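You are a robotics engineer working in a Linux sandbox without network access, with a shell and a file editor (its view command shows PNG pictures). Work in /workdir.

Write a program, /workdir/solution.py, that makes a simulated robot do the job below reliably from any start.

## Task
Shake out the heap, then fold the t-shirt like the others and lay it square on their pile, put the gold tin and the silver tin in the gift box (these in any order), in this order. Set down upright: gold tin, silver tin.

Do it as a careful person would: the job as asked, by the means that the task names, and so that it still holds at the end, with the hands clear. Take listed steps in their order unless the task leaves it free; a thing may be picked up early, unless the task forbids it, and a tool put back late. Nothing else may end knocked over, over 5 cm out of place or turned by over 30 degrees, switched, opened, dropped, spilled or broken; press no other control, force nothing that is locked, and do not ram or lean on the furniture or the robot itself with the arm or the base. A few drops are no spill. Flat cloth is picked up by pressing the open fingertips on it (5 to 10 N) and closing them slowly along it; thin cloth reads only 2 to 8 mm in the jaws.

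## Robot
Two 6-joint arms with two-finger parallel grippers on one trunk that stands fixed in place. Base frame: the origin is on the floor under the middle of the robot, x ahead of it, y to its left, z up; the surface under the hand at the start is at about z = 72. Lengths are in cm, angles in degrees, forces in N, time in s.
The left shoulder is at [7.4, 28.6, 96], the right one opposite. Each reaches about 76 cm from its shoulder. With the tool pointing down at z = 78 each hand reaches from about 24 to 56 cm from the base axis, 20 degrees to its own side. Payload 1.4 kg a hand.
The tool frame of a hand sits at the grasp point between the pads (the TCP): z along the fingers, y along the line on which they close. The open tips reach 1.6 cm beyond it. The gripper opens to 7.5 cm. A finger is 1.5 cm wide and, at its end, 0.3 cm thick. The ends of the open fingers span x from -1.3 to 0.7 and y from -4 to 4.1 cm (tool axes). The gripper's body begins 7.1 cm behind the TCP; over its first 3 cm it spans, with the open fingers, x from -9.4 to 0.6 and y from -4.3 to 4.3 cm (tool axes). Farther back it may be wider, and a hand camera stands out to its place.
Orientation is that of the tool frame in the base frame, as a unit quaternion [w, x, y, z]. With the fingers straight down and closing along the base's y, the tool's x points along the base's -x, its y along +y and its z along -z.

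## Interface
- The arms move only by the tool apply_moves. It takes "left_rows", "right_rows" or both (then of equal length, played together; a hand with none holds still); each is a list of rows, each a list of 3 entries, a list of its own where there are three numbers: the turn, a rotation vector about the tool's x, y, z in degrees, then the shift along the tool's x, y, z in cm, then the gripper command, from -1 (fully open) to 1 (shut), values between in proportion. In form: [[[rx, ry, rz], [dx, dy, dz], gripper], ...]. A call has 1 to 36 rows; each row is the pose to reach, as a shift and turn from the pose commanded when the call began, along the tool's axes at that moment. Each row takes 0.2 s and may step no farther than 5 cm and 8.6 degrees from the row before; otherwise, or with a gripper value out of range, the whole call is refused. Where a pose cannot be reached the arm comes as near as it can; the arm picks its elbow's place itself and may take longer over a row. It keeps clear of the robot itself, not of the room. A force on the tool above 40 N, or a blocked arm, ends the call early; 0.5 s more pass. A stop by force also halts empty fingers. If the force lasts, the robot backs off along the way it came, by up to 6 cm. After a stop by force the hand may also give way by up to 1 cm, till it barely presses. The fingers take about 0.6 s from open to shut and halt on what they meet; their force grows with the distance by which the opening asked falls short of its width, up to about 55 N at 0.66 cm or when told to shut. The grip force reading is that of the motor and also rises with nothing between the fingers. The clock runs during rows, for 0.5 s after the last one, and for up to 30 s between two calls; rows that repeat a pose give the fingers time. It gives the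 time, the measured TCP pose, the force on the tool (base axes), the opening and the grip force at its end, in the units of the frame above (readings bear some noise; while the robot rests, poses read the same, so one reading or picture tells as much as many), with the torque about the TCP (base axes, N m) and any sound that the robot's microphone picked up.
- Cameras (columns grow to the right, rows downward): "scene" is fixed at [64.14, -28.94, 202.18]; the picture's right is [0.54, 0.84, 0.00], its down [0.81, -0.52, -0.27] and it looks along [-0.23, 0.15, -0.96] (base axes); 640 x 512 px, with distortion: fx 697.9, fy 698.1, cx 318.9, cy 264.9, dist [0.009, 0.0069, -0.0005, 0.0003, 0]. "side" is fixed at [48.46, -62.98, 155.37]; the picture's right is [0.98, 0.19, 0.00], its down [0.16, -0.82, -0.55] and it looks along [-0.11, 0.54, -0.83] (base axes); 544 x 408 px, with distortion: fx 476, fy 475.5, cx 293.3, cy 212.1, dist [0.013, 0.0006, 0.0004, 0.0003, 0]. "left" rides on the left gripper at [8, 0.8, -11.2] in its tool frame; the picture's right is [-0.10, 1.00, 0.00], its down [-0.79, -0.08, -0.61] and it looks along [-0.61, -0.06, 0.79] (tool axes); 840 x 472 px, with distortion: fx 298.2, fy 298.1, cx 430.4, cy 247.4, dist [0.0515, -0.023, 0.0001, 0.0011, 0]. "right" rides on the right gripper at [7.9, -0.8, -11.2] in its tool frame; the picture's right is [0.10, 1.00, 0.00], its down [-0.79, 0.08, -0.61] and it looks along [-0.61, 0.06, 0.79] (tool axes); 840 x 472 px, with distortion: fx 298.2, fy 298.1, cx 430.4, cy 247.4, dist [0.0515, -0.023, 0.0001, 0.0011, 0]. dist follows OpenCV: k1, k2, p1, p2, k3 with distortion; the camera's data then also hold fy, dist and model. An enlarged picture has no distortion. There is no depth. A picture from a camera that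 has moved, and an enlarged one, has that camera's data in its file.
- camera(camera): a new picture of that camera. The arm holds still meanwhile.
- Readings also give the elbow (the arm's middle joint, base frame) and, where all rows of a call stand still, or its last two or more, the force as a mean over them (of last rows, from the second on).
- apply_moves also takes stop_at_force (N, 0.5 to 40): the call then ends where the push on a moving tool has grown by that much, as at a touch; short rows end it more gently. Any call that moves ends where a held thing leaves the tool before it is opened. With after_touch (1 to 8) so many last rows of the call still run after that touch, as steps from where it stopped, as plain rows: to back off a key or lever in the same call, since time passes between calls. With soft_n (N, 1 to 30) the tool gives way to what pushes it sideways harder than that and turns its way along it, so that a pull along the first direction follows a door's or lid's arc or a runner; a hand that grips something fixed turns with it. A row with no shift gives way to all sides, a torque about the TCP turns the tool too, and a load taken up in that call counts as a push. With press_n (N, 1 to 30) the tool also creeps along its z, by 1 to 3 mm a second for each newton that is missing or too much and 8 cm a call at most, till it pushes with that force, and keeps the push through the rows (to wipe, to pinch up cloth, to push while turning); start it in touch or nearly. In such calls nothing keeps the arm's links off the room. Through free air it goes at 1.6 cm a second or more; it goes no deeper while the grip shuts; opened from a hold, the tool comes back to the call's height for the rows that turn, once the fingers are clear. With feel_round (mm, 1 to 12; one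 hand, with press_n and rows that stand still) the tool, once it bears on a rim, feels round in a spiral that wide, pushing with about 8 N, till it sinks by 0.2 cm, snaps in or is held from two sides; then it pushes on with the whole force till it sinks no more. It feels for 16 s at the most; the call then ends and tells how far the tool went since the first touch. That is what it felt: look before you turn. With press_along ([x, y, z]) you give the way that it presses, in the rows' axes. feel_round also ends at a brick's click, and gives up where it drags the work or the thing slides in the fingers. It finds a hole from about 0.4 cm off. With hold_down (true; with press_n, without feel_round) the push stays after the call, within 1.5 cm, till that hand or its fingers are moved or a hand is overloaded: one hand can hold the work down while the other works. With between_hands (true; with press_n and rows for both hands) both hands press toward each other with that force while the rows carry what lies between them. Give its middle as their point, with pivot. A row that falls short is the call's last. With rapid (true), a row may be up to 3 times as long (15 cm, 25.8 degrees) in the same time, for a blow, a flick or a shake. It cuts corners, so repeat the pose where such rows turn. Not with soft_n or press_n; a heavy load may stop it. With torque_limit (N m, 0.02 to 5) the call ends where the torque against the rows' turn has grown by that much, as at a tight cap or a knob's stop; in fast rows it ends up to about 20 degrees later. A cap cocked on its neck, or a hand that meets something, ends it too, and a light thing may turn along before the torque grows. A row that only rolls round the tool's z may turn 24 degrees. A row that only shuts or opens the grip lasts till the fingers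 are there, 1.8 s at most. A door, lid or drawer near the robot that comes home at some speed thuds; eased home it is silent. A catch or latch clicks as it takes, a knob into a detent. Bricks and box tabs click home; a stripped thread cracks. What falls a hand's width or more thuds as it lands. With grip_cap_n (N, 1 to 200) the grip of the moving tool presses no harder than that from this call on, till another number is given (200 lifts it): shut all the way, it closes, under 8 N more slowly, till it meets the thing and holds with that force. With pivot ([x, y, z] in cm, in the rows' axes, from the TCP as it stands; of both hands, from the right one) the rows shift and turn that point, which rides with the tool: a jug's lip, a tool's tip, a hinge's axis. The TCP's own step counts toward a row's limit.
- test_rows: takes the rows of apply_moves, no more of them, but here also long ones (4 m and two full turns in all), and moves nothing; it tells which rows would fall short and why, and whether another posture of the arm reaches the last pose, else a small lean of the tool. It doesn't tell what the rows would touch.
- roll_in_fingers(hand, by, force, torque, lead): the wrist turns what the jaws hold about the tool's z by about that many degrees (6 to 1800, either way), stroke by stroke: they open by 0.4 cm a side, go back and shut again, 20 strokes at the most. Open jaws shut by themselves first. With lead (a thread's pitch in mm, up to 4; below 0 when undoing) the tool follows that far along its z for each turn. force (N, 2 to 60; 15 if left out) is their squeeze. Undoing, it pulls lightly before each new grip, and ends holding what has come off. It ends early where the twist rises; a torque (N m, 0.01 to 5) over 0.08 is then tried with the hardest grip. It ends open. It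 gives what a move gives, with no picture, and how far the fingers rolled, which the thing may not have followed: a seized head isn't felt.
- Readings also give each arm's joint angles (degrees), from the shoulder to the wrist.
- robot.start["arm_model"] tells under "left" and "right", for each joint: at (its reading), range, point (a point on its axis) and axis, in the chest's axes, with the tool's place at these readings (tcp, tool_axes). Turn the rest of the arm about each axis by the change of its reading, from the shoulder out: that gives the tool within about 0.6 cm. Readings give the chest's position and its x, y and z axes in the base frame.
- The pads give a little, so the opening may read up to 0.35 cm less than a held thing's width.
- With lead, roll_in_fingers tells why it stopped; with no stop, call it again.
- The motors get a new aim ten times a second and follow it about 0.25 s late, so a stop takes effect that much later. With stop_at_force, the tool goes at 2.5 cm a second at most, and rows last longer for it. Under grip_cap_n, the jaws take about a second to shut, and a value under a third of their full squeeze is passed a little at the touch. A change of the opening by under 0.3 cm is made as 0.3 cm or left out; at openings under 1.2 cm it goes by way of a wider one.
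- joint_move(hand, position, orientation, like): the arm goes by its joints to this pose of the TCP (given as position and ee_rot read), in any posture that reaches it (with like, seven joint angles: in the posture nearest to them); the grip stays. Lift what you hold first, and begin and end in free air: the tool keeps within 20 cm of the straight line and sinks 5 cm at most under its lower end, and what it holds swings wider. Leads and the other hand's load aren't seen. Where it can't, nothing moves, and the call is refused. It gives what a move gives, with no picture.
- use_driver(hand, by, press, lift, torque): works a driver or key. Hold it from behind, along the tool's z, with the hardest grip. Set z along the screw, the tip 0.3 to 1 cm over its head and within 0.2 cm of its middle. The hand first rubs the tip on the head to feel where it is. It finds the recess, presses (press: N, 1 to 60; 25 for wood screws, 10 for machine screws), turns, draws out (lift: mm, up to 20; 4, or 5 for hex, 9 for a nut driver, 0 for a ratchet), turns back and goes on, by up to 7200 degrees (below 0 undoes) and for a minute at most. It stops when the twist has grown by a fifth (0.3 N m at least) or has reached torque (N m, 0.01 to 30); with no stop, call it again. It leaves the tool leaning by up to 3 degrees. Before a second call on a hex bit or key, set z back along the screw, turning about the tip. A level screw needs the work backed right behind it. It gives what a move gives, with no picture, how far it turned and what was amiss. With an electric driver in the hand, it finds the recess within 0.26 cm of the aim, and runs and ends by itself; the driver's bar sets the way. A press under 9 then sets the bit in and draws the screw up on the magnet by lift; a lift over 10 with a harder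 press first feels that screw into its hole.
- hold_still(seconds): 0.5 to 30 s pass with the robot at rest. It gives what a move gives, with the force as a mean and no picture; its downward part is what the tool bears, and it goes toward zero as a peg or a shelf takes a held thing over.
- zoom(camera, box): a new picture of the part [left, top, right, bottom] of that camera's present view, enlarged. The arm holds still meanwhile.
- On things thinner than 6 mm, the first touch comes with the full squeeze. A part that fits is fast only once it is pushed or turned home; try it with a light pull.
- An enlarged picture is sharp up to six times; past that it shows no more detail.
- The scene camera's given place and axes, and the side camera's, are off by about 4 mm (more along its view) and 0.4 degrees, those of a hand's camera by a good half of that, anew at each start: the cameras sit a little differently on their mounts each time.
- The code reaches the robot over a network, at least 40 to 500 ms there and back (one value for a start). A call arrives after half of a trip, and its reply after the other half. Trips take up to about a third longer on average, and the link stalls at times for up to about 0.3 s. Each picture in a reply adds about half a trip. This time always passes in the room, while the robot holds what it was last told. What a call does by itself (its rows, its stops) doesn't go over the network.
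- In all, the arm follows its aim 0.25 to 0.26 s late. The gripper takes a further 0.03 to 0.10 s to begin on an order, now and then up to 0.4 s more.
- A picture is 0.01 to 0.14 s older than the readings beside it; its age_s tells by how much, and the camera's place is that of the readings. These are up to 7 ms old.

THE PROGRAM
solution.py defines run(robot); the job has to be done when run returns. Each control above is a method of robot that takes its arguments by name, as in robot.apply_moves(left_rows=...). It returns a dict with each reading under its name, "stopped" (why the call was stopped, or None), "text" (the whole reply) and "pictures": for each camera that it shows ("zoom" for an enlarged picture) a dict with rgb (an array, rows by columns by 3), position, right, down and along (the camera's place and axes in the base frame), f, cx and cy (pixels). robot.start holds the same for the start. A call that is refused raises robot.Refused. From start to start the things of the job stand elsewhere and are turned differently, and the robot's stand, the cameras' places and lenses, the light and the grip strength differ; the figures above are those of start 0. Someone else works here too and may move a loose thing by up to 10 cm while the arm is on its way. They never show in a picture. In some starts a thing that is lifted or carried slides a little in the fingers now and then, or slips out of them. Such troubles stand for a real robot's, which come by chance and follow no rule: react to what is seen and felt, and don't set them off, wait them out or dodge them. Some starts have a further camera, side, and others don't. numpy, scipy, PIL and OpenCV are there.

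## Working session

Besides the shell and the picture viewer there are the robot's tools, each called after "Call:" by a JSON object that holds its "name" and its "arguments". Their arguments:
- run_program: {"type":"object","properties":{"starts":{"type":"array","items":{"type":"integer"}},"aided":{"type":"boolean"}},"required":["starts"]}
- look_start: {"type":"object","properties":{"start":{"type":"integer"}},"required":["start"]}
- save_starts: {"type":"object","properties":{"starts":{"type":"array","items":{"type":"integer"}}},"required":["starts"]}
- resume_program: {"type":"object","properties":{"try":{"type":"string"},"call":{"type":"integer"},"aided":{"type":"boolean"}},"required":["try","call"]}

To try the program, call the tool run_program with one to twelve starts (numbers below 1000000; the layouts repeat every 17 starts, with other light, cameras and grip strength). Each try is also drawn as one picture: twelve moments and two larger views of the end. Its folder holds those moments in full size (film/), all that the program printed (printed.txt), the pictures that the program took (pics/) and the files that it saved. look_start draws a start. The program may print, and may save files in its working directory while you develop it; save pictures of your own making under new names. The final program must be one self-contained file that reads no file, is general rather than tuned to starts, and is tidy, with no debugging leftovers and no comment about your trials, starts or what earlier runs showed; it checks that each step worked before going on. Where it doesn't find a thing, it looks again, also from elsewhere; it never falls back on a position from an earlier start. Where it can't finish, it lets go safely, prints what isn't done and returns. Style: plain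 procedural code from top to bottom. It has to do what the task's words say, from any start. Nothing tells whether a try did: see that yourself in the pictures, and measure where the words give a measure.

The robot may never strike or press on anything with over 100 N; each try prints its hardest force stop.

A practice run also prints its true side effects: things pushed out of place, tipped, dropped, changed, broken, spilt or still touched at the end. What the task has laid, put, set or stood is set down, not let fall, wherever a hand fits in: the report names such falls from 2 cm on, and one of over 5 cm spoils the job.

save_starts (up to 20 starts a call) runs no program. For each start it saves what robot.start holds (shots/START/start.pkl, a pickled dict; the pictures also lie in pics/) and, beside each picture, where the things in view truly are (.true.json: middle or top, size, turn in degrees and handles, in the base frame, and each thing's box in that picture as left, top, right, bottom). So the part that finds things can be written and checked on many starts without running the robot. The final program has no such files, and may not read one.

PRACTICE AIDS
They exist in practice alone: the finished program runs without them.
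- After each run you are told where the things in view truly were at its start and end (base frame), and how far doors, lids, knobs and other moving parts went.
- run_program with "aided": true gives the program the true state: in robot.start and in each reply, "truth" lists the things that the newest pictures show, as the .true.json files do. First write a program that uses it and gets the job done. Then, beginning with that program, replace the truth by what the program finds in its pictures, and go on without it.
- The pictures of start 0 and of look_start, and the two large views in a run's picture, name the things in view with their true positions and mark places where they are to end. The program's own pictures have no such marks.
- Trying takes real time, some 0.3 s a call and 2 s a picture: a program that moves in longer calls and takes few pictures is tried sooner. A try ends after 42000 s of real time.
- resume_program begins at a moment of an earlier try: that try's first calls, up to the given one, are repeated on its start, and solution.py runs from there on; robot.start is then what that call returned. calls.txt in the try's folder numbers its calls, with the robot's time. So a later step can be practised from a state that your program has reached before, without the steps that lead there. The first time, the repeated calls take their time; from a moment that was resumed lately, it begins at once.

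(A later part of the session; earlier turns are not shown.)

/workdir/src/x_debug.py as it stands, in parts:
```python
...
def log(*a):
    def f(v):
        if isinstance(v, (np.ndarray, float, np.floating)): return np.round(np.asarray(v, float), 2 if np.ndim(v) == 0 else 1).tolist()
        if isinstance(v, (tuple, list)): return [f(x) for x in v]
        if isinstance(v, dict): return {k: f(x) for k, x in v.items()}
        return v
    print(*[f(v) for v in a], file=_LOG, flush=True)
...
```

Call:
{"name": "run_program", "arguments": {"starts": [86,100,101,102,103,104,105,106,107,108], "aided": true}}

```text
start 86: the program ran to its end; ended at 105 s after 62 calls; force stops 0; side effects: none; picture: runs/060_start86/film.png
truly, at the start (base frame, cm): teal promo t-shirt middle [45.2, -38.9, 75.5], its own corners (two of the hem, then the upper outer ends) [[39.1, -41.4, 72.1], [44.2, -36.6, 72.1], [56.0, -39.9, 72.1], [47.5, -42.8, 72.1]], the middle of its top edge [46.7, -41.1, 79.6], 17% lying open; gold tin middle [34.0, 5.5, 75.3], turned -102.0 degrees; gift box top [46.5, -1.0, 72.8], turned -102.0 degrees; silver tin middle [32.5, -1.8, 75.3], turned -102.0 degrees; gift tray middle [40.6, 0.3, 72.5], turned -102.0 degrees; gift box middle [46.5, -1.0, 74.9], turned -102.0 degrees; barcode reader clear key middle [31.6, 28.8, 76.3], slid to -0.0 (shut 0.0, open 0.2); barcode reader middle [34.0, 29.0, 74.2], turned -30.0 degrees; barcode reader power key middle [33.0, 31.2, 76.3], slid to -0.0 (shut 0.0, open 0.2)
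truly, at the end (base frame, cm): teal promo t-shirt middle [45.2, -38.9, 75.5], its own corners (two of the hem, then the upper outer ends) [[39.1, -41.4, 72.1], [44.2, -36.6, 72.1], [56.0, -39.9, 72.1], [47.5, -42.8, 72.1]], the middle of its top edge [46.7, -41.1, 79.6], 17% lying open; gold tin middle [49.7, -0.7, 75.7], turned -66.0 degrees; gift box top [47.7, 0.8, 72.8], turned -100.0 degrees; silver tin middle [45.3, 3.0, 75.7], turned -87.0 degrees; barcode reader power key middle [33.0, 31.2, 76.3], slid to -0.0 (shut 0.0, open 0.2); barcode reader clear key middle [31.6, 28.8, 76.3], slid to -0.0 (shut 0.0, open 0.2); barcode reader middle [34.0, 29.0, 74.2], turned -30.0 degrees; folded teal t-shirt middle [45.2, -72.7, 77.8], turned -89.0 degrees; folded teal t-shirt middle [45.9, -72.1, 75.7], turned -88.0 degrees; strawberry wafer pack middle [52.0, 43.5, 73.1], turned -86.0 degrees; folded teal t-shirt middle [45.0, -72.9, 73.6], turned -91.0 degrees; t-shirt board middle [45.2, -72.8, 72.3], turned -89.0 degrees
truly, parts that move: barcode reader clear key slides from 0 (shut) to 2 (open) mm: -0 at the start, -0 to -0 on the way, -0 at the end; barcode reader power key slides from 0 (shut) to 2 (open) mm: -0 at the start, -0 to -0 on the way, -0 at the end
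pile [ 46. -72.] -3 edge 23

start 100: the program ran to its end; ended at 92 s after 59 calls; force stops 0; side effects: none; picture: runs/060_start100/film.png
truly, at the start (base frame, cm): teal promo t-shirt middle [52.7, -37.9, 75.6], its own corners (two of the hem, then the upper outer ends) [[53.1, -30.6, 72.3], [54.8, -39.1, 74.0], [42.6, -39.5, 72.1], [60.4, -32.5, 72.1]], the middle of its top edge [47.9, -47.2, 72.3], 16% lying open; gold tin middle [36.6, 6.2, 75.3], turned -90.0 degrees; gift box top [50.1, 2.5, 72.8], turned -90.0 degrees; silver tin middle [36.6, -1.2, 75.3], turned -90.0 degrees; barcode reader power key middle [38.0, 31.2, 76.3], slid to -0.0 (shut 0.0, open 0.2); barcode reader clear key middle [36.6, 28.8, 76.3], slid to -0.0 (shut 0.0, open 0.2); barcode reader middle [39.0, 29.0, 74.2], turned -30.0 degrees; strawberry wafer pack middle [57.0, 43.5, 73.1], turned -86.0 degrees; gift tray middle [44.1, 2.5, 72.5], turned -90.0 degrees; gift box middle [50.1, 2.5, 74.9], turned -90.0 degrees
truly, at the end (base frame, cm): teal promo t-shirt middle [52.7, -37.9, 75.6], its own corners (two of the hem, then the upper outer ends) [[53.1, -30.6, 72.3], [54.8, -39.1, 74.0], [42.6, -39.5, 72.1], [60.4, -32.5, 72.1]], the middle of its top edge [47.9, -47.2, 72.3], 16% lying open; gold tin middle [51.5, 3.4, 75.7], turned -68.0 degrees; gift box top [49.2, 4.6, 72.8], turned -84.0 degrees; silver tin middle [46.3, 6.1, 75.7], turned -73.0 degrees; barcode reader power key middle [38.0, 31.2, 76.3], slid to -0.0 (shut 0.0, open 0.2); barcode reader clear key middle [36.6, 28.8, 76.3], slid to -0.0 (shut 0.0, open 0.2); barcode reader middle [39.0, 29.0, 74.2], turned -30.0 degrees; folded teal t-shirt middle [48.2, -73.9, 77.8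], turned -92.0 degrees; folded teal t-shirt middle [48.6, -73.4, 75.7], turned -90.0 degrees; folded teal t-shirt middle [48.0, -74.2, 73.6], turned -93.0 degrees; strawberry wafer pack middle [57.0, 43.5, 73.1], turned -86.0 degrees; t-shirt board middle [48.1, -73.9, 72.3], turned -92.0 degrees
truly, parts that move: barcode reader power key slides from 0 (shut) to 2 (open) mm: -0 at the start, -0 to -0 on the way, -0 at the end; barcode reader clear key slides from 0 (shut) to 2 (open) mm: -0 at the start, -0 to -0 on the way, -0 at the end
pile [ 47. -76.] 4 edge 28

start 101: the program ran to its end; ended at 50 s after 38 calls; force stops 0; side effects: none; picture: runs/060_start101/film.png
truly, at the start (base frame, cm): teal promo t-shirt middle [12.5, -56.5, 75.5], its own corners (two of the hem, then the upper outer ends) [[18.6, -59.1, 72.1], [11.6, -58.8, 72.1], [5.6, -48.1, 72.1], [13.6, -52.1, 72.1]], the middle of its top edge [13.0, -53.9, 79.7], 17% lying open; gold tin middle [27.4, -18.3, 75.3], turned -137.0 degrees; gift box top [33.8, -30.7, 72.8], turned -137.0 degrees; silver tin middle [21.9, -23.3, 75.3], turned -137.0 degrees; barcode reader clear key middle [46.2, 1.6, 76.3], slid to -0.0 (shut 0.0, open 0.2); gift box middle [33.8, -30.7, 74.9], turned -137.0 degrees; barcode reader power key middle [48.9, 2.3, 76.3], slid to -0.0 (shut 0.0, open 0.2); barcode reader middle [48.1, 0.0, 74.2], turned -75.0 degrees; gift tray middle [29.7, -26.3, 72.5], turned -137.0 degrees
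truly, at the end (base frame, cm): teal promo t-shirt middle [12.5, -56.5, 75.5], its own corners (two of the hem, then the upper outer ends) [[18.6, -59.1, 72.1], [11.6, -58.8, 72.1], [5.6, -48.1, 72.1], [13.6, -52.1, 72.1]], the middle of its top edge [13.0, -53.9, 79.7], 17% lying open; gold tin middle [36.9, -30.7, 75.7], turned -167.0 degrees; gift box top [33.8, -30.7, 72.8], turned -137.0 degrees; silver tin middle [30.6, -30.4, 75.7], turned 180.0 degrees; gift box middle [33.8, -30.7, 74.9], turned -137.0 degrees; gift tray middle [29.7, -26.3, 72.5], turned -137.0 degrees
truly, parts that move: barcode reader clear key slides from 0 (shut) to 2 (open) mm: -0 at the start, -0 to -0 on the way, -0 at the end; barcode reader power key slides from 0 (shut) to 2 (open) mm: -0 at the start, -0 to -0 on the way, -0 at the end

start 102: the program ran to its end; ended at 109 s after 64 calls; force stops 0; side effects: none; picture: runs/060_start102/film.png
truly, at the start (base frame, cm): teal promo t-shirt middle [53.8, -41.2, 75.5], its own corners (two of the hem, then the upper outer ends) [[59.9, -38.7, 72.1], [54.8, -43.4, 72.1], [43.0, -40.1, 72.1], [51.4, -37.2, 72.1]], the middle of its top edge [52.3, -39.0, 79.7], 17% lying open; gold tin middle [42.5, 0.9, 75.3], turned -113.0 degrees; gift box top [53.4, -7.9, 72.8], turned -113.0 degrees; silver tin middle [39.6, -5.9, 75.3], turned -113.0 degrees; barcode reader clear key middle [36.6, 23.8, 76.3], slid to -0.0 (shut 0.0, open 0.2); barcode reader power key middle [38.0, 26.2, 76.3], slid to -0.0 (shut 0.0, open 0.2); barcode reader middle [39.0, 24.0, 74.2], turned -30.0 degrees; gift tray middle [47.9, -5.5, 72.5], turned -113.0 degrees; gift box middle [53.4, -7.9, 74.9], turned -113.0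 degrees
truly, at the end (base frame, cm): teal promo t-shirt middle [53.8, -41.2, 75.5], its own corners (two of the hem, then the upper outer ends) [[59.9, -38.7, 72.1], [54.8, -43.4, 72.1], [43.0, -40.1, 72.1], [51.4, -37.2, 72.1]], the middle of its top edge [52.3, -39.0, 79.7], 17% lying open; gold tin middle [58.1, -3.5, 75.7], turned -111.0 degrees; gift box top [55.3, -4.2, 72.8], turned -96.0 degrees; silver tin middle [53.1, -5.5, 75.7], turned -103.0 degrees; barcode reader power key middle [38.0, 26.2, 76.3], slid to -0.0 (shut 0.0, open 0.2); barcode reader clear key middle [36.6, 23.8, 76.3], slid to -0.0 (shut 0.0, open 0.2); barcode reader middle [39.0, 24.0, 74.2], turned -30.0 degrees; strawberry wafer pack middle [57.0, 38.5, 73.1], turned -86.0 degrees
truly, parts that move: barcode reader clear key slides from 0 (shut) to 2 (open) mm: -0 at the start, -0 to -0 on the way, -0 at the end; barcode reader power key slides from 0 (shut) to 2 (open) mm: -0 at the start, -0 to -0 on the way, -0 at the end
pile [ 47. -87.] 5 edge 29

start 103: the program ran to its end; ended at 138 s after 72 calls; force stops 0; side effects: none; picture: runs/060_start103/film.png
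truly, at the start (base frame, cm): teal promo t-shirt middle [45.2, -38.9, 75.5], its own corners (two of the hem, then the upper outer ends) [[39.1, -41.3, 72.1], [44.2, -36.6, 72.1], [56.0, -39.9, 72.1], [47.6, -42.8, 72.1]], the middle of its top edge [46.7, -41.1, 79.6], 17% lying open; gold tin middle [34.0, 5.5, 75.3], turned -102.0 degrees; gift box top [46.5, -1.0, 72.8], turned -102.0 degrees; silver tin middle [32.5, -1.8, 75.3], turned -102.0 degrees; gift tray middle [40.6, 0.3, 72.5], turned -102.0 degrees; gift box middle [46.5, -1.0, 74.9], turned -102.0 degrees; barcode reader clear key middle [31.6, 28.8, 76.3], slid to -0.0 (shut 0.0, open 0.2); barcode reader middle [34.0, 29.0, 74.2], turned -30.0 degrees; barcode reader power key middle [33.0, 31.2, 76.3], slid to -0.0 (shut 0.0, open 0.2)
truly, at the end (base frame, cm): teal promo t-shirt middle [45.2, -38.9, 75.5], its own corners (two of the hem, then the upper outer ends) [[39.1, -41.3, 72.1], [44.2, -36.6, 72.1], [56.0, -39.9, 72.1], [47.6, -42.8, 72.1]], the middle of its top edge [46.7, -41.1, 79.6], 17% lying open; gold tin middle [49.1, -2.1, 75.7], turned -80.0 degrees; gift box top [47.1, -0.2, 72.8], turned -100.0 degrees; silver tin middle [44.5, 1.6, 75.7], turned -85.0 degrees; barcode reader power key middle [33.0, 31.2, 76.3], slid to -0.0 (shut 0.0, open 0.2); barcode reader clear key middle [31.6, 28.8, 76.3], slid to -0.0 (shut 0.0, open 0.2); barcode reader middle [34.0, 29.0, 74.2], turned -30.0 degrees; folded teal t-shirt middle [45.2, -72.7, 77.8], turned -89.0 degrees; folded teal t-shirt middle [45.9, -72.0, 75.7], turned -88.0 degrees; folded teal t-shirt middle [45.0, -72.9, 73.6], turned -91.0 degrees; t-shirt board middle [45.2, -72.8, 72.3], turned -89.0 degrees
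truly, parts that move: barcode reader clear key slides from 0 (shut) to 2 (open) mm: -0 at the start, -0 to -0 on the way, -0 at the end; barcode reader power key slides from 0 (shut) to 2 (open) mm: -0 at the start, -0 to -0 on the way, -0 at the end
pile [ 45. -72.] -4 edge 23

start 104: the program ran to its end; ended at 107 s after 62 calls; force stops 0; side effects: none; picture: runs/060_start104/film.png
truly, at the start (base frame, cm): teal promo t-shirt middle [46.3, -32.1, 75.6], its own corners (two of the hem, then the upper outer ends) [[45.9, -39.5, 72.2], [44.2, -30.9, 74.0], [56.4, -30.6, 72.1], [38.6, -37.5, 72.1]], the middle of its top edge [51.1, -22.8, 72.3], 17% lying open; gold tin middle [34.3, 10.2, 75.3], turned -102.0 degrees; gift box top [46.7, 3.7, 72.8], turned -102.0 degrees; silver tin middle [32.7, 3.0, 75.3], turned -102.0 degrees; barcode reader clear key middle [31.6, 33.8, 76.3], slid to -0.0 (shut 0.0, open 0.2); barcode reader power key middle [33.0, 36.2, 76.3], slid to -0.0 (shut 0.0, open 0.2); barcode reader middle [34.0, 34.0, 74.2], turned -30.0 degrees; gift tray middle [40.9, 5.0, 72.5], turned -102.0 degrees; gift box middle [46.7, 3.7, 74.9], turned -102.0 degrees; strawberry wafer pack middle [52.0, 48.5, 73.1], turned -86.0 degrees
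truly, at the end (base frame, cm): teal promo t-shirt middle [46.3, -32.1, 75.6], its own corners (two of the hem, then the upper outer ends) [[45.9, -39.5, 72.2], [44.2, -30.9, 74.0], [56.4, -30.6, 72.1], [38.6, -37.5, 72.1]], the middle of its top edge [51.1, -22.8, 72.3], 17% lying open; gold tin middle [50.2, 2.0, 75.7], turned -69.0 degrees; gift box top [47.8, 3.7, 72.8], turned -100.0 degrees; silver tin middle [45.4, 5.6, 75.7], turned -89.0 degrees; barcode reader power key middle [33.0, 36.2, 76.3], slid to -0.0 (shut 0.0, open 0.2); barcode reader clear key middle [31.6, 33.8, 76.3], slid to -0.0 (shut 0.0, open 0.2); barcode reader middle [34.0, 34.0, 74.2], turned -30.0 degrees; folded teal t-shirt middle [46.0, -60.1, 77.8], turned -111.0 degrees; folded teal t-shirt middle [46.5, -59.9, 75.7], turned -110.0 degrees; folded teal t-shirt middle [45.8, -60.1, 73.6], turned -113.0 degrees; t-shirt board middle [46.0, -60.2, 72.3], turned -111.0 degrees; strawberry wafer pack middle [52.0, 48.5, 73.1], turned -86.0 degrees
truly, parts that move: barcode reader clear key slides from 0 (shut) to 2 (open) mm: -0 at the start, -0 to -0 on the way, -0 at the end; barcode reader power key slides from 0 (shut) to 2 (open) mm: -0 at the start, -0 to -0 on the way, -0 at the end
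pile [ 44. -58.] -22 edge 24

start 105: the program ran to its end; ended at 96 s after 62 calls; force stops 0; side effects: none; picture: runs/060_start105/film.png
truly, at the start (base frame, cm): teal promo t-shirt middle [45.2, -33.9, 75.5], its own corners (two of the hem, then the upper outer ends) [[39.1, -36.4, 72.1], [44.2, -31.6, 72.1], [56.0, -34.9, 72.1], [47.5, -37.8, 72.1]], the middle of its top edge [46.7, -36.1, 79.6], 17% lying open; gold tin middle [33.2, 9.6, 75.3], turned -88.0 degrees; gift box top [46.8, 6.4, 72.8], turned -88.0 degrees; silver tin middle [33.4, 2.2, 75.3], turned -88.0 degrees; gift tray middle [40.8, 6.2, 72.5], turned -88.0 degrees; gift box middle [46.8, 6.4, 74.9], turned -88.0 degrees; barcode reader clear key middle [31.6, 33.8, 76.3], slid to -0.0 (shut 0.0, open 0.2); barcode reader middle [34.0, 34.0, 74.2], turned -30.0 degrees; barcode reader power key middle [33.0, 36.2, 76.3], slid to -0.0 (shut 0.0, open 0.2)
truly, at the end (base frame, cm): teal promo t-shirt middle [45.2, -33.9, 75.5], its own corners (two of the hem, then the upper outer ends) [[39.1, -36.4, 72.1], [44.2, -31.6, 72.1], [56.0, -34.9, 72.1], [47.5, -37.8, 72.1]], the middle of its top edge [46.7, -36.1, 79.6], 17% lying open; gold tin middle [49.6, 5.9, 75.7], turned -63.0 degrees; gift box top [47.2, 6.9, 72.8], turned -89.0 degrees; silver tin middle [44.8, 8.4, 75.7], turned -74.0 degrees; barcode reader power key middle [33.0, 36.2, 76.3], slid to -0.0 (shut 0.0, open 0.2); barcode reader clear key middle [31.6, 33.8, 76.3], slid to -0.0 (shut 0.0, open 0.2); barcode reader middle [34.0, 34.0, 74.2], turned -30.0 degrees; folded teal t-shirt middle [41.5, -69.0, 77.8], turned -98.0 degrees; folded teal t-shirt middle [42.0, -69.1, 75.7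], turned -97.0 degrees; folded teal t-shirt middle [41.4, -69.8, 73.6], turned -100.0 degrees; t-shirt board middle [41.5, -69.1, 72.3], turned -98.0 degrees
truly, parts that move: barcode reader clear key slides from 0 (shut) to 2 (open) mm: -0 at the start, -0 to -0 on the way, -0 at the end; barcode reader power key slides from 0 (shut) to 2 (open) mm: -0 at the start, -0 to -0 on the way, -0 at the end
pile [ 41. -68.] -15 edge 24

start 106: the program ran to its end; ended at 244 s after 136 calls; force stops 1, the hardest at 40 N; side effects: none; picture: runs/060_start106/film.png
truly, at the start (base frame, cm): teal promo t-shirt middle [48.8, -46.1, 75.5], its own corners (two of the hem, then the upper outer ends) [[54.9, -43.7, 72.1], [49.8, -48.4, 72.1], [38.0, -45.1, 72.1], [46.4, -42.2, 72.1]], the middle of its top edge [47.3, -44.0, 79.7], 17% lying open; gold tin middle [34.5, -4.6, 75.3], turned -98.0 degrees; gift box top [47.4, -10.1, 72.8], turned -98.0 degrees; silver tin middle [33.5, -11.9, 75.3], turned -98.0 degrees; barcode reader clear key middle [31.6, 18.8, 76.3], slid to -0.0 (shut 0.0, open 0.2); barcode reader power key middle [33.0, 21.2, 76.3], slid to -0.0 (shut 0.0, open 0.2); barcode reader middle [34.0, 19.0, 74.2], turned -30.0 degrees; gift tray middle [41.4, -9.3, 72.5], turned -98.0 degrees; gift box middle [47.4, -10.1, 74.9], turned -98.0 degrees; strawberry wafer pack middle [52.0, 33.5, 73.1], turned -86.0 degrees
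truly, at the end (base frame, cm): teal promo t-shirt middle [48.8, -46.1, 75.5], its own corners (two of the hem, then the upper outer ends) [[54.9, -43.7, 72.1], [49.8, -48.4, 72.1], [38.0, -45.1, 72.1], [46.4, -42.2, 72.1]], the middle of its top edge [47.3, -44.0, 79.7], 17% lying open; gold tin middle [45.7, -2.1, 75.7], turned -66.0 degrees; gift box top [42.8, -4.2, 72.8], turned -86.0 degrees; silver tin middle [40.2, -6.4, 75.7], turned -79.0 degrees; barcode reader power key middle [33.0, 21.2, 76.3], slid to -0.0 (shut 0.0, open 0.2); barcode reader clear key middle [31.6, 18.8, 76.3], slid to -0.0 (shut 0.0, open 0.2); barcode reader middle [34.0, 19.0, 74.2], turned -30.0 degrees; strawberry wafer pack middle [52.0, 33.5, 73.1], turned -86.0 degrees; folded teal t-shirt middle [46.7, -79.8, 77.8], turned -75.0 degrees; folded teal t-shirt middle [47.2, -78.7, 75.7], turned -74.0 degrees
truly, parts that move: barcode reader clear key slides from 0 (shut) to 2 (open) mm: -0 at the start, -0 to -0 on the way, -0 at the end; barcode reader power key slides from 0 (shut) to 2 (open) mm: -0 at the start, -0 to -0 on the way, -0 at the end
pile [ 48. -78.] 15 edge 24
Not done: tray back; the tray did not get to its place.

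start 107: the program ran to its end; ended at 96 s after 59 calls; force stops 0; side effects: none; picture: runs/060_start107/film.png
truly, at the start (base frame, cm): teal promo t-shirt middle [50.2, -28.9, 75.5], its own corners (two of the hem, then the upper outer ends) [[44.1, -31.4, 72.1], [49.2, -26.6, 72.1], [61.0, -29.9, 72.1], [52.5, -32.8, 72.1]], the middle of its top edge [51.7, -31.1, 79.6], 17% lying open; gold tin middle [39.6, 11.5, 75.3], turned -79.0 degrees; gift box top [53.5, 10.4, 72.8], turned -79.0 degrees; silver tin middle [41.0, 4.3, 75.3], turned -79.0 degrees; barcode reader clear key middle [36.6, 38.8, 76.3], slid to -0.0 (shut 0.0, open 0.2); barcode reader power key middle [38.0, 41.2, 76.3], slid to -0.0 (shut 0.0, open 0.2); barcode reader middle [39.0, 39.0, 74.2], turned -30.0 degrees; strawberry wafer pack middle [57.0, 53.5, 73.1], turned -86.0 degrees; gift tray middle [47.6, 9.3, 72.5], turned -79.0 degrees
truly, at the end (base frame, cm): teal promo t-shirt middle [50.2, -28.9, 75.5], its own corners (two of the hem, then the upper outer ends) [[44.1, -31.4, 72.1], [49.2, -26.6, 72.1], [61.0, -29.9, 72.1], [52.5, -32.8, 72.1]], the middle of its top edge [51.7, -31.1, 79.6], 17% lying open; gold tin middle [54.6, 10.4, 75.7], turned -59.0 degrees; gift box top [51.8, 11.2, 72.8], turned -77.0 degrees; silver tin middle [49.3, 12.1, 75.7], turned -63.0 degrees; barcode reader clear key middle [36.6, 38.8, 76.3], slid to -0.0 (shut 0.0, open 0.2); barcode reader power key middle [38.0, 41.2, 76.3], slid to -0.0 (shut 0.0, open 0.2); barcode reader middle [39.0, 39.0, 74.2], turned -30.0 degrees; folded teal t-shirt middle [52.3, -65.0, 77.8], turned -70.0 degrees; folded teal t-shirt middle [52.7, -64.3, 75.7], turned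 -69.0 degrees; folded teal t-shirt middle [52.4, -64.8, 73.6], turned -71.0 degrees; t-shirt board middle [52.3, -65.0, 72.3], turned -70.0 degrees; strawberry wafer pack middle [57.0, 53.5, 73.1], turned -86.0 degrees
truly, parts that move: barcode reader clear key slides from 0 (shut) to 2 (open) mm: -0 at the start, -0 to -0 on the way, -0 at the end; barcode reader power key slides from 0 (shut) to 2 (open) mm: -0 at the start, -0 to -0 on the way, -0 at the end; left full carton flap turns from 0 (shut) to 190 (open) degrees: 243 at the start, 243 to 243 on the way, 243 at the end
pile [ 54. -69.] 28 edge 27

start 108: the program ran to its end; ended at 110 s after 62 calls; force stops 0; side effects: none; picture: runs/060_start108/film.png
truly, at the start (base frame, cm): teal promo t-shirt middle [52.7, -37.9, 75.6], its own corners (two of the hem, then the upper outer ends) [[53.1, -30.6, 72.3], [54.8, -39.1, 74.0], [42.6, -39.5, 72.1], [60.4, -32.5, 72.1]], the middle of its top edge [47.9, -47.2, 72.3], 16% lying open; gold tin middle [36.8, 6.5, 75.3], turned -94.0 degrees; gift box top [50.0, 1.8, 72.8], turned -94.0 degrees; silver tin middle [36.3, -0.9, 75.3], turned -94.0 degrees; gift tray middle [44.1, 2.3, 72.5], turned -94.0 degrees; barcode reader clear key middle [36.6, 28.8, 76.3], slid to -0.0 (shut 0.0, open 0.2); gift box middle [50.0, 1.8, 74.9], turned -94.0 degrees; barcode reader power key middle [38.0, 31.2, 76.3], slid to -0.0 (shut 0.0, open 0.2); barcode reader middle [39.0, 29.0, 74.2], turned -30.0 degrees
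truly, at the end (base frame, cm): teal promo t-shirt middle [52.7, -37.9, 75.6], its own corners (two of the hem, then the upper outer ends) [[53.1, -30.6, 72.3], [54.8, -39.1, 74.0], [42.6, -39.5, 72.1], [60.4, -32.5, 72.1]], the middle of its top edge [47.9, -47.2, 72.3], 16% lying open; gold tin middle [52.8, 1.5, 75.7], turned -124.0 degrees; gift box top [50.6, 2.9, 72.8], turned -95.0 degrees; silver tin middle [48.2, 4.7, 75.7], turned -85.0 degrees; barcode reader power key middle [38.0, 31.2, 76.3], slid to -0.0 (shut 0.0, open 0.2); barcode reader clear key middle [36.6, 28.8, 76.3], slid to -0.0 (shut 0.0, open 0.2); barcode reader middle [39.0, 29.0, 74.2], turned -30.0 degrees; folded teal t-shirt middle [49.8, -68.2, 77.8], turned -80.0 degrees; folded teal t-shirt middle [50.4, -67.1, 75.7], turned -79.0 degrees; folded teal t-shirt middle [50.0, -67.8, 73.6], turned -82.0 degrees; t-shirt board middle [49.8, -68.3, 72.3], turned -80.0 degrees; strawberry wafer pack middle [57.0, 43.5, 73.1], turned -86.0 degrees
truly, parts that move: barcode reader clear key slides from 0 (shut) to 2 (open) mm: -0 at the start, -0 to -0 on the way, -0 at the end; barcode reader power key slides from 0 (shut) to 2 (open) mm: -0 at the start, -0 to -0 on the way, -0 at the end
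pile [ 47. -67.] 10 edge 28
```

```bash
cd /workdir && cut -c1-170 runs/060_start106/log.txt | sed -n 1,110p
```

```text
1 park<survey t=3/2 l 26.0,42.0,100.0,31,6,0 e-0.3,-0.1,-0.0 1° F-1,-0,-1 w7.50 | r 22.0,-54.0,100.0,-56,8,0 e-0.3,0.5,-0.1 1° F-1,2,-0 w7.50
2 locate_tray<survey scene [[55, -44, 72], [50, -48, 72], [38, -45, 72], [46, -42, 72]] neck [47.3, -44.0, 79.7] open 0.17
3 survey scene [[55, -44, 72], [50, -48, 72], [38, -45, 72], [46, -42, 72]] neck [47.3, -44.0, 79.7] open 0.17
4 look_at<survey t=6/7 l 31.8,26.6,108.0,-8,26,0 e-0.0,0.2,-0.5 2° F1,0,-1 w7.50
5 look_at<survey left
6 park<survey t=8/11 l 26.0,42.0,100.0,31,6,0 e0.6,0.1,0.7 2° F0,0,1 w7.50
7 look_at<locate_pile t=10/12 r 30.5,-54.5,101.0,-45,20,0 e-0.4,-0.2,0.0 1° F0,0,-1 w7.50
8 look_at<locate_pile right
margins [0.0, 121.0]
9 look_at<locate_pile t=12/16 r 35.9,-64.8,101.0,-49,22,0 e0.7,-0.2,0.3 1° F-2,2,-2 w7.50
10 look_at<locate_pile right
margins [120.06]
11 park t=15/19 r 22.0,-54.0,100.0,-56,8,0 e0.5,-0.1,-0.2 0° F1,-1,1 w7.50
12 slide_tray<clear_table t=19/22 l 28.1,-7.4,81.8,-8,-0,-90 e-0.2,-0.5,0.6 1° F-1,1,1 w7.50
13 slide_tray<clear_table left
14 slide_tray<clear_table t=21/25 l 26.2,-11.2,81.8,-9,-4,-90 e-0.2,0.3,-0.2 0° F-0,0,2 w7.50
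15 slide_tray<clear_table left
16 drag_tray<slide_tray t=24/29 l 26.7,-11.3,76.8,-8,-3,-90 e0.2,-0.4,0.4 1° F-2,2,1 w3.01
17 drag_tray<slide_tray t=26/32 l 26.7,-11.3,74.8,-8,-3,-90 e0.1,-0.1,-0.1 1° F-2,2,3 w0.25
18 drag_tray<slide_tray t=31/38 l 57.5,11.0,74.8,0,18,-90 e0.5,-2.0,0.5 4° F1,-4,4 w0.29
19 drag_tray<slide_tray t=32/40 l 57.5,11.0,74.8,0,18,-90 e0.2,-0.2,0.4 5° F1,-6,4 w0.29
20 let_go<drag_tray t=34/42 l 57.7,10.8,75.5,0,18,-90 e0.1,1.6,-0.4 3° F2,-2,2 w3.00
21 let_go<drag_tray t=35/43 l 57.8,12.3,85.2,0,18,-90 e-1.3,0.8,-2.3 1° F-1,-0,0 w3.00
22 park<slide_tray t=40/45 l 26.0,42.0,100.0,31,6,0 e0.7,0.5,1.1 1° F0,1,1 w3.00
23 locate_tray<slide_tray scene [[55, -44, 72], [50, -48, 72], [38, -45, 72], [46, -42, 72]] neck [47.3, -44.0, 79.7] open 0.17
tray [[70.5, 12.5], -3.0, 0.7] [58.0, 11.0, 0.0]
24 slide_tray<put_tray_back t=44/50 l 56.9,13.2,81.8,-3,12,-90 e-0.2,-0.3,0.6 0° F-2,1,1 w7.25
25 slide_tray<put_tray_back left
26 slide_tray<put_tray_back t=46/53 l 59.2,10.8,81.7,-4,20,-90 e0.2,-0.1,0.9 1° F-1,0,1 w7.25
27 slide_tray<put_tray_back left
28 drag_tray<slide_tray t=49/56 l 58.8,10.8,76.7,-6,18,-90 e-0.1,0.1,-0.6 1° F2,-0,0 w3.02
29 drag_tray<slide_tray t=52/60 l 58.8,10.8,74.7,-6,18,-90 e-0.1,0.2,0.4 1° F1,-0,3 w0.36
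30 drag_tray<slide_tray t=57/68 l 28.1,-7.4,74.9,-8,-0,-90 e2.5,1.2,-0.5 6° F4,2,4 w0.24
31 drag_tray<slide_tray t=58/70 l 28.1,-7.4,74.9,-8,-0,-90 e-0.5,-0.3,-0.4 5° F4,-0,3 w0.24
32 let_go<drag_tray t=59/71 l 27.6,-7.7,74.8,-8,-0,-90 e-1.3,-0.1,-0.3 3° F1,-0,2 w3.05
33 let_go<drag_tray t=61/72 l 26.3,-7.8,84.5,-8,-0,-90 e-0.6,-0.4,-0.8 1° F-0,1,-0 w3.04
34 park<slide_tray t=65/75 l 26.0,42.0,100.0,31,6,0 e-0.3,-0.4,0.5 1° F-1,-1,-1 w3.04
35 locate_tray<slide_tray scene [[55, -44, 72], [50, -48, 72], [38, -45, 72], [46, -42, 72]] neck [47.3, -44.0, 79.7] open 0.17
tray [[43.0, -5.5], -9.0, 0.91] [28.1, -7.4, -8.0]
36 slide_tray<put_tray_back t=70/80 l 29.9,-3.4,81.8,-9,-0,-90 e0.1,-0.2,1.0 1° F0,-1,1 w7.24
37 slide_tray<put_tray_back left
38 slide_tray<put_tray_back t=72/83 l 27.9,-7.3,81.8,-8,-0,-90 e0.2,-0.3,-0.1 1° F0,-1,0 w7.24
39 slide_tray<put_tray_back left
40 drag_tray<slide_tray t=75/86 l 27.6,-7.7,76.8,-6,-1,-90 e-0.0,0.3,2.2 1° F0,1,0 w3.01
    TEXT stopped in row 4 (left hand): the force on the tool passed its limit at 40 N (the readings are from after the  stopped in row 4 (left hand): the force on the too
41 drag_tray<slide_tray t=78/90 l 27.6,-7.7,74.8,-6,-1,-90 e0.0,-0.0,-0.2 1° F0,-0,0 w0.24
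42 drag_tray<slide_tray t=80/93 l 28.1,-7.4,74.9,-8,-0,-90 e-0.1,-0.3,-0.1 3° F0,-2,0 w0.24
43 drag_tray<slide_tray t=81/95 l 28.1,-7.4,74.9,-8,-0,-90 e-0.1,-0.0,-0.1 2° F-0,-2,-1 w0.24
44 let_go<drag_tray t=83/97 l 28.0,-7.4,75.0,-8,-0,-90 e-0.2,0.6,-0.2 1° F-0,1,0 w3.04
45 let_go<drag_tray t=84/98 l 27.8,-6.9,84.9,-8,-0,-90 e0.1,0.0,-0.2 1° F1,-1,-1 w3.04
46 park<slide_tray t=88/101 l 26.0,42.0,100.0,31,6,0 e0.2,-0.3,0.3 1° F-0,-1,-1 w3.04
47 locate_tray<slide_tray scene [[55, -44, 72], [50, -48, 72], [38, -45, 72], [46, -42, 72]] neck [47.3, -44.0, 79.7] open 0.17
tray [[43.0, -4.5], -5.0, 0.89] [28.1, -7.4, -8.0]
48 slide_tray<put_tray_back t=93/106 l 29.8,-3.3,81.8,-5,-0,-90 e0.4,-0.4,1.1 2° F-0,-2,0 w7.24
49 slide_tray<put_tray_back left
50 slide_tray<put_tray_back t=95/108 l 27.8,-7.5,81.8,-4,-1,-90 e-0.2,0.1,0.2 1° F0,-1,0 w7.24
51 slide_tray<put_tray_back left
52 drag_tray<slide_tray t=97/112 l 27.7,-7.8,76.8,-3,-1,-90 e-0.1,-0.1,0.7 1° F-1,2,2 w2.98
53 drag_tray<slide_tray t=101/116 l 27.7,-7.8,74.8,-3,-1,-90 e0.3,-0.2,-0.3 2° F0,-0,5 w0.24
54 drag_tray<slide_tray t=102/118 l 28.1,-7.4,74.9,-8,-0,-90 e-0.1,-0.6,-0.3 3° F1,-4,5 w0.24
55 drag_tray<slide_tray t=104/120 l 28.1,-7.4,74.9,-8,-0,-90 e-0.1,-0.3,-0.3 3° F-1,-3,3 w0.24
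56 let_go<drag_tray t=105/122 l 27.9,-7.7,74.9,-8,-0,-90 e-0.3,0.8,-0.3 1° F0,-0,1 w3.04
57 let_go<drag_tray t=106/123 l 27.7,-6.9,84.6,-8,-0,-90 e-0.2,0.9,-1.1 1° F-1,-0,-1 w3.04
58 park<slide_tray t=111/126 l 26.0,42.0,100.0,31,6,0 e0.4,-0.1,0.4 1° F0,-1,-2 w3.04
59 locate_tray<slide_tray scene [[55, -44, 72], [50, -48, 72], [38, -45, 72], [46, -42, 72]] neck [47.3, -44.0, 79.7] open 0.17
tray [[43.0, -4.5], -5.5, 0.89] [28.1, -7.4, -8.0]
60 slide_tray<put_tray_back t=116/131 l 29.8,-3.2,81.8,-6,-0,-90 e0.2,-0.4,1.2 1° F-1,0,1 w7.50
61 slide_tray<put_tray_back left
62 slide_tray<put_tray_back t=118/134 l 28.0,-7.2,81.8,-6,-0,-90 e-0.1,-0.1,0.1 1° F0,-0,1 w7.50
63 slide_tray<put_tray_back left
64 drag_tray<slide_tray t=120/137 l 27.8,-7.5,76.8,-4,-1,-90 e-0.2,-0.1,0.4 1° F-1,-0,3 w2.94
65 drag_tray<slide_tray t=124/141 l 27.8,-7.5,74.8,-4,-1,-90 e0.2,-0.2,-0.3 2° F-0,-1,3 w0.24
66 drag_tray<slide_tray t=125/144 l 28.1,-7.4,74.9,-8,-0,-90 e-0.1,-0.2,-0.3 2° F0,-3,4 w0.24
67 drag_tray<slide_tray t=126/146 l 28.1,-7.4,74.9,-8,-0,-90 e-0.1,-0.1,-0.3 2° F-0,-4,3 w0.24
68 let_go<drag_tray t=128/147 l 28.0,-7.5,74.9,-8,-0,-90 e-0.1,0.5,-0.1 1° F0,-2,1 w3.04
69 let_go<drag_tray t=129/149 l 27.8,-6.9,84.8,-8,-0,-90 e0.1,0.5,-1.1 1° F0,1,-1 w3.04
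70 park<slide_tray t=134/151 l 26.0,42.0,100.0,31,6,0 e0.0,-0.2,0.4 1° F-1,-1,-1 w3.04
71 locate_tray<slide_tray scene [[55, -44, 72], [50, -48, 72], [38, -45, 72], [46, -42, 72]] neck [47.3, -44.0, 79.7] open 0.17
tray [[43.0, -4.5], -5.5, 0.88] [28.1, -7.4, -8.0]
72 slide_tray<put_tray_back t=139/156 l 29.8,-3.2,81.8,-6,-0,-90 e0.3,-0.2,1.1 1° F2,-1,0 w7.24
73 slide_tray<put_tray_back left
74 slide_tray<put_tray_back t=141/159 l 28.0,-7.0,81.8,-6,-0,-90 e0.0,-0.2,0.2 2° F-0,-0,1 w7.24
75 slide_tray<put_tray_back left
76 drag_tray<slide_tray t=143/162 l 27.7,-7.4,76.8,-4,-1,-90 e-0.2,0.3,0.1 1° F0,-2,3 w2.97
77 drag_tray<slide_tray t=146/166 l 27.7,-7.4,74.8,-4,-1,-90 e0.2,0.3,-0.3 1° F-1,2,1 w0.24
78 drag_tray<slide_tray t=148/168 l 28.1,-7.4,74.9,-8,-0,-90 e-0.1,-0.2,-0.3 3° F-1,-1,3 w0.24
79 drag_tray<slide_tray t=149/170 l 28.1,-7.4,74.9,-8,-0,-90 e-0.1,-0.1,-0.3 3° F0,-3,2 w0.24
80 let_go<drag_tray t=150/172 l 28.0,-7.5,74.9,-8,-0,-90 e-0.2,0.3,-0.2 1° F0,0,-0 w3.04
81 let_go<drag_tray t=152/173 l 27.8,-7.2,84.7,-8,-0,-90 e0.1,0.2,-0.6 1° F-0,0,0 w3.04
82 park<slide_tray t=156/176 l 26.0,42.0,100.0,31,6,0 e-0.1,-0.1,0.3 1° F0,-1,-1 w3.04
83 locate_tray<slide_tray scene [[55, -44, 72], [50, -48, 72], [38, -45, 72], [46, -42, 72]] neck [47.3, -44.0, 79.7] open 0.17
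tray [[43.2, -4.2], -4.0, 0.87] [28.1, -7.4, -8.0]
84 slide_tray<put_tray_back t=161/181 l 30.0,-3.3,81.8,-4,-0,-90 e0.3,-0.4,1.1 2° F-1,0,1 w7.50
85 slide_tray<put_tray_back left
86 slide_tray<put_tray_back t=163/183 l 28.0,-7.4,81.8,-4,-0,-90 e0.0,-0.1,0.1 2° F0,0,-0 w7.50
87 slide_tray<put_tray_back left
88 slide_tray<put_tray_back t=165/186 l 24.2,-7.5,81.8,-4,-8,-90 e0.2,-0.1,0.1 2° F-0,-0,1 w7.50
89 slide_tray<put_tray_back left
90 park<slide_tray t=170/190 l 26.0,42.0,100.0,31,6,0 e-0.5,0.3,-1.3 1° F-0,-0,-1 w7.50
91 locate_tray<slide_tray scene [[55, -44, 72], [50, -48, 72], [38, -45, 72], [46, -42, 72]] neck [47.3, -44.0, 79.7] open 0.17
tray [[43.2, -4.2], -4.0, 0.88] [28.1, -7.4, -8.0]
92 slide_tray<put_tray_back t=175/195 l 30.0,-3.3,81.8,-4,-0,-90 e0.2,-0.4,1.4 1° F-0,-0,0 w7.50
93 slide_tray<put_tray_back left
94 slide_tray<put_tray_back t=177/197 l 28.0,-7.6,81.8,-3,-0,-90 e0.1,-0.1,-0.1 1° F0,-0,1 w7.50
95 slide_tray<put_tray_back left
96 slide_tray<put_tray_back t=180/200 l 24.2,-7.6,81.8,-3,-8,-90 e-0.0,0.3,0.2 2° F0,-0,1 w7.50
97 slide_tray<put_tray_back left
98 park<slide_tray t=184/204 l 26.0,42.0,100.0,31,6,0 e-0.2,0.3,-1.5 1° F-1,-1,-2 w7.50
99 locate_tray<slide_tray scene [[55, -44, 72], [50, -48, 72], [38, -45, 72], [46, -42, 72]] neck [47.3, -44.0, 79.7] open 0.17
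tray [[43.2, -4.2], -4.0, 0.87] [28.1, -7.4, -8.0]
```

```bash
cd /workdir && cat > tmp/te.py <<'E'
import glob,re,sys
for d in sorted(glob.glob('runs/05[6-9]_start*')+glob.glob('runs/060_start*')):
    try: L=open(d+'/log.txt').read().split('\n')
    except: continue
    out=[]; first=None
    for i,l in enumerate(L):
        m=re.match(r'\d+ (slide_tray|drag_tray)<\S+ t=\S+ l ([-\d.]+),([-\d.]+),([-\d.]+)',l)
        if m:
            x,y,z=map(float,m.groups()[1:])
            if m.group(1)=='slide_tray' and first is None: first=(x,y)
            if m.group(1)=='drag_tray' and first is not None:
                out.append('(%.0f,%.0f):%+.1f,%+.1f'%(*first,x-first[0],y-first[1])); first=None
        if l.startswith('tray'): first=None
    print(d[5:],'  '.join(out[:5]))
E
python3 tmp/te.py; cut -c1-170 runs/060_start106/log.txt | sed -n 111,135p
```

```text
056_start53 
057_start53 
058_start54 (28,6):-1.4,-0.1
058_start57 (30,2):-0.5,+0.1  (60,23):+0.0,+0.7
058_start59 (33,-7):-1.4,-1.6  (56,8):-0.5,+1.8
058_start60 (23,6):-0.6,+1.9  (60,26):+0.0,+1.7
058_start61 (31,-0):+0.2,-1.0
058_start64 (32,-6):+0.3,+0.1
058_start65 (29,-3):+0.0,-0.3  (59,25):+1.2,+0.8
058_start66 (32,2):-1.0,-0.7  (61,23):-1.7,+0.1
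058_start69 (28,4):-1.4,-1.9
058_start72 (28,-8):-1.5,-3.5
058_start79 (36,-9):-1.1,-3.1
058_start80 (24,-1):-0.6,-0.8  (59,26):+0.2,-0.3
059_start54 (28,6):-1.2,-0.1  (60,25):-1.0,+0.7
059_start85 (36,-1):-0.2,+0.0
059_start86 (27,3):-0.8,-1.5  (68,12):+0.9,+1.7  (27,32):-7.5,+2.8  (21,32):-1.9,+2.8  (21,32):-1.4,+3.3
059_start87 (28,8):-0.8,-0.1
059_start89 (28,-7):-1.7,-4.6
059_start90 (34,7):-0.4,-0.3  (59,25):+0.7,+0.3
059_start92 (35,-2):+0.2,+1.3
059_start93 (33,-8):-1.6,-1.4  (57,12):-2.1,-1.3
059_start94 (23,8):-0.9,-1.4
059_start96 (36,-10):-1.0,-1.0
059_start97 (24,-2):-0.4,-0.2
059_start98 (33,-6):-0.9,+0.2
060_start100 (30,2):+0.7,-0.7  (60,23):+1.1,-0.2
060_start101 
060_start102 (36,0):-0.9,-1.0  (59,18):-0.2,-0.6
060_start103 (27,4):-1.1,-2.0  (60,20):-1.4,+0.6  (28,6):-1.1,-1.9
060_start104 (28,8):-1.2,-0.5  (60,26):-0.7,-0.3
060_start105 (28,6):-0.7,-0.3  (58,25):+1.4,+0.4
060_start106 (28,-7):-1.4,-3.9  (57,13):+1.9,-2.4  (30,-3):-2.3,-4.3  (30,-3):-2.1,-4.5  (30,-3):-2.0,-4.3
060_start107 (33,6):+0.9,+0.4  (60,26):+1.2,+0.2
060_start108 (31,4):-0.5,-1.8  (61,23):-1.5,-0.7
060_start86 (27,3):-0.8,-1.6  (61,22):-1.2,-0.7
100 slide_tray<put_tray_back t=189/209 l 30.0,-3.3,81.8,-4,-0,-90 e0.1,-0.5,1.4 2° F-1,1,-0 w7.50
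101 slide_tray<put_tray_back left
102 slide_tray<put_tray_back t=192/211 l 28.0,-7.4,81.8,-4,-0,-90 e-0.0,-0.1,-0.1 1° F0,0,1 w7.50
103 slide_tray<put_tray_back left
104 slide_tray<put_tray_back t=194/213 l 24.2,-7.5,81.8,-4,-8,-90 e0.1,-0.0,0.2 2° F-0,-2,0 w7.50
105 slide_tray<put_tray_back left
106 park<slide_tray t=198/218 l 26.0,42.0,100.0,31,6,0 e-0.5,0.5,-1.6 1° F-1,-1,-1 w7.50
107 locate_tray<slide_tray scene [[55, -44, 72], [50, -48, 72], [38, -45, 72], [46, -42, 72]] neck [47.3, -44.0, 79.7] open 0.17
tray [[43.2, -4.2], -4.0, 0.88] [28.1, -7.4, -8.0]
TROUBLE tray back the tray did not get to its place
108 park<set_down t=200/220 l 26.0,42.0,100.0,31,6,0 e-0.0,0.1,0.0 0° F-1,-1,-2 w7.50 | r 22.0,-54.0,100.0,-56,8,0 e0.3,-0.2,-0.2 1° F-0,0,-0 w7.50
109 locate_tin<put_tin_in_box scene [[55, -44, 72], [50, -48, 72], [38, -45, 72], [46, -42, 72]] neck [47.3, -44.0, 79.7] open 0.17
tin gold 0.71
tin silver 0.79
110 reaches<<genexpr> test_rows
111 take_tin<carry_tin t=205/225 r 32.1,0.0,82.3,9,8,0 e0.2,0.3,0.8 1° F0,0,2 w7.50
112 take_tin<carry_tin right
tin gold 0.59
113 take_tin<carry_tin t=207/227 r 32.0,-0.9,76.8,9,8,0 e-0.1,0.2,-0.1 1° F0,0,1 w6.80
114 take_tin<carry_tin t=210/230 r 31.9,-0.7,76.7,9,8,0 e-0.0,-0.1,-0.2 1° F-0,-0,2 w4.03
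115 carry_tin<put_tin_in_box t=212/233 r 45.1,-2.6,83.5,35,8,0 e-0.2,-0.5,-0.1 1° F-3,-2,-1 w4.03
116 carry_tin<put_tin_in_box right
117 carry_tin<put_tin_in_box t=214/235 r 45.1,-3.1,83.0,35,8,0 e-0.0,-0.0,0.1 1° F0,0,-1 w4.03
118 carry_tin<put_tin_in_box t=216/238 r 44.8,-3.3,76.2,35,7,0 e0.4,0.3,0.7 1° F-2,-1,4 w4.02
119 leave_tin<carry_tin t=217/239 r 45.2,-3.0,76.9,35,7,0 e0.0,-0.0,0.0 1° F-1,-0,0 w5.42
```

```bash
cd /workdir && ls runs/060_start106/pics | head -40
```

```text
000_left.json
000_left.png
000_right.json
000_right.png
000_scene.json
000_scene.png
000_side.json
000_side.png
002_scene.json
002_scene.png
003_scene.json
003_scene.png
005_left.json
005_left.png
009_right.json
009_right.png
011_right.json
011_right.png
015_left.json
015_left.png
018_left.json
018_left.png
028_scene.json
028_scene.png
030_left.json
030_left.png
033_left.json
033_left.png
044_scene.json
044_scene.png
047_left.json
047_left.png
049_left.json
049_left.png
059_scene.json
059_scene.png
061_left.json
061_left.png
064_left.json
064_left.png
```

```bash
cd /workdir && python3 -c "
import cv2,numpy as np,glob
fs=['018_left','049_left','064_left']
ims=[cv2.imread('runs/060_start106/pics/%s.png'%f) for f in fs]
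L=sorted(glob.glob('runs/060_start106/pics/*_left.png'));print(L)
ims.append(cv2.imread(L[15]))
cv2.imwrite('tmp/m.png',np.vstack([np.hstack(ims[:2]),np.hstack(ims[2:])]))"
```

```text
['runs/060_start106/pics/000_left.png', 'runs/060_start106/pics/005_left.png', 'runs/060_start106/pics/015_left.png', 'runs/060_start106/pics/018_left.png', 'runs/060_start106/pics/030_left.png', 'runs/060_start106/pics/033_left.png', 'runs/060_start106/pics/047_left.png', 'runs/060_start106/pics/049_left.png', 'runs/060_start106/pics/061_left.png', 'runs/060_start106/pics/064_left.png', 'runs/060_start106/pics/076_left.png', 'runs/060_start106/pics/079_left.png', 'runs/060_start106/pics/091_left.png', 'runs/060_start106/pics/094_left.png', 'runs/060_start106/pics/105_left.png', 'runs/060_start106/pics/107_left.png', 'runs/060_start106/pics/110_left.png', 'runs/060_start106/pics/114_left.png', 'runs/060_start106/pics/116_left.png', 'runs/060_start106/pics/119_left.png', 'runs/060_start106/pics/123_left.png', 'runs/060_start106/pics/125_left.png', 'runs/060_start106/pics/127_left.png']
```

View /workdir/tmp/m.png

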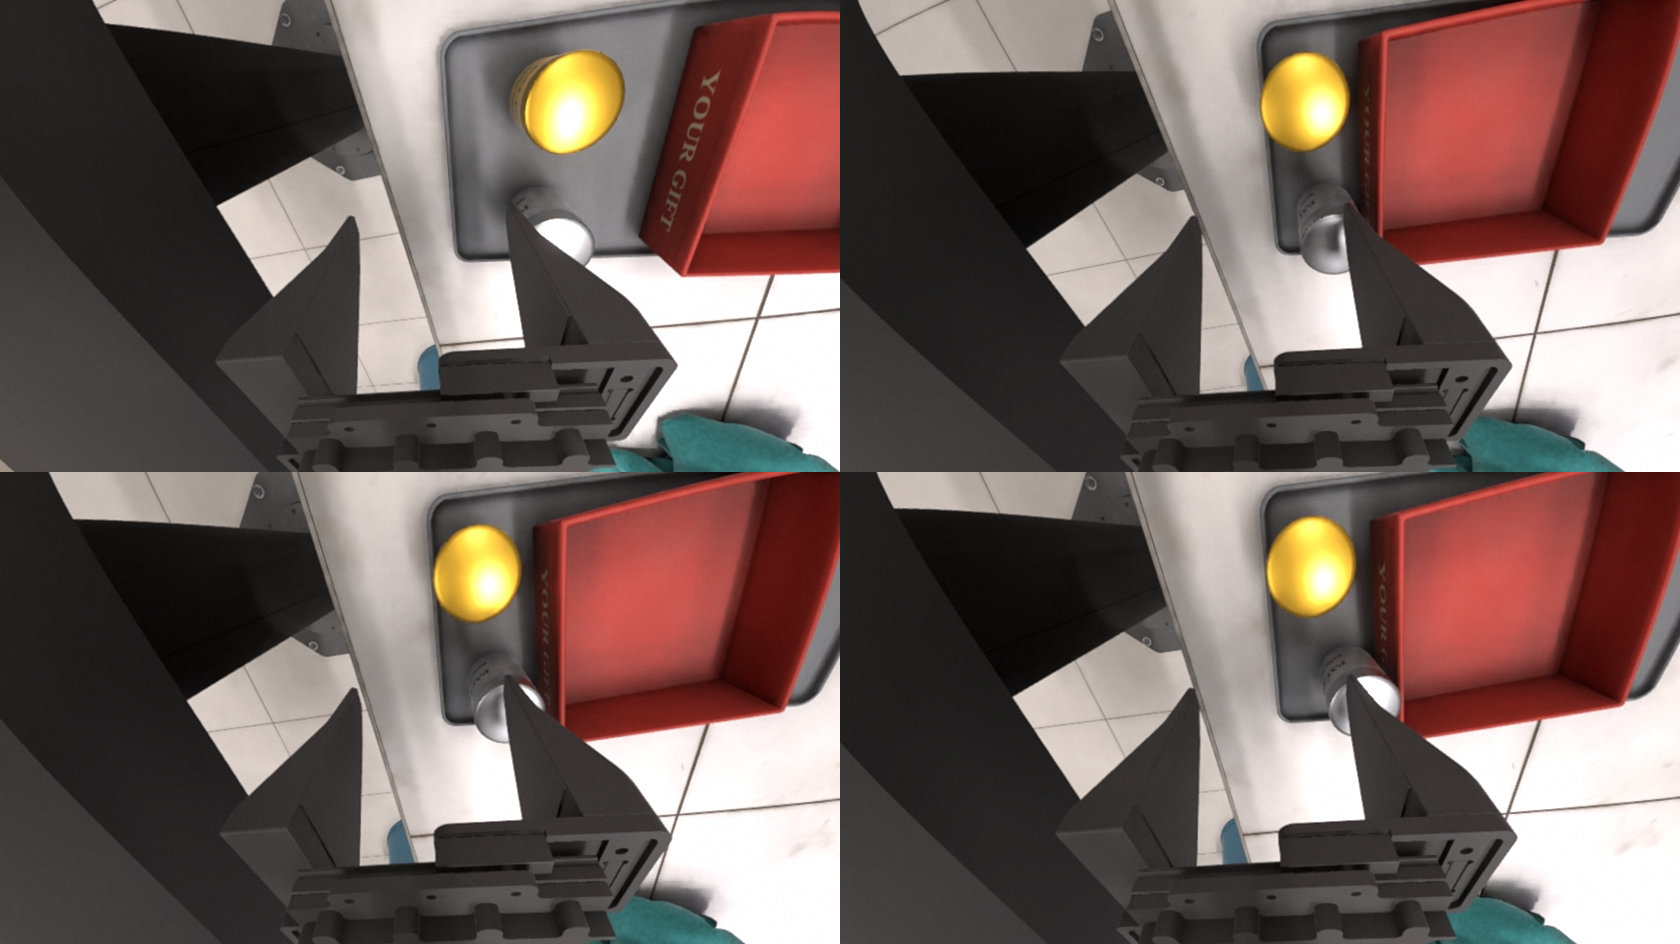

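```bash
cd /workdir && python3 -c "
import cv2,numpy as np,glob
r=lambda f:cv2.imread('runs/060_start106/pics/%s.png'%f)
a=np.hstack([cv2.resize(r('028_scene'),(840,672)),cv2.resize(r('000_side'),(840,672))])
cv2.imwrite('tmp/m.png',np.vstack([a,np.hstack([r('030_left'),r('033_left')])]))"
```

```text
(no output)
```

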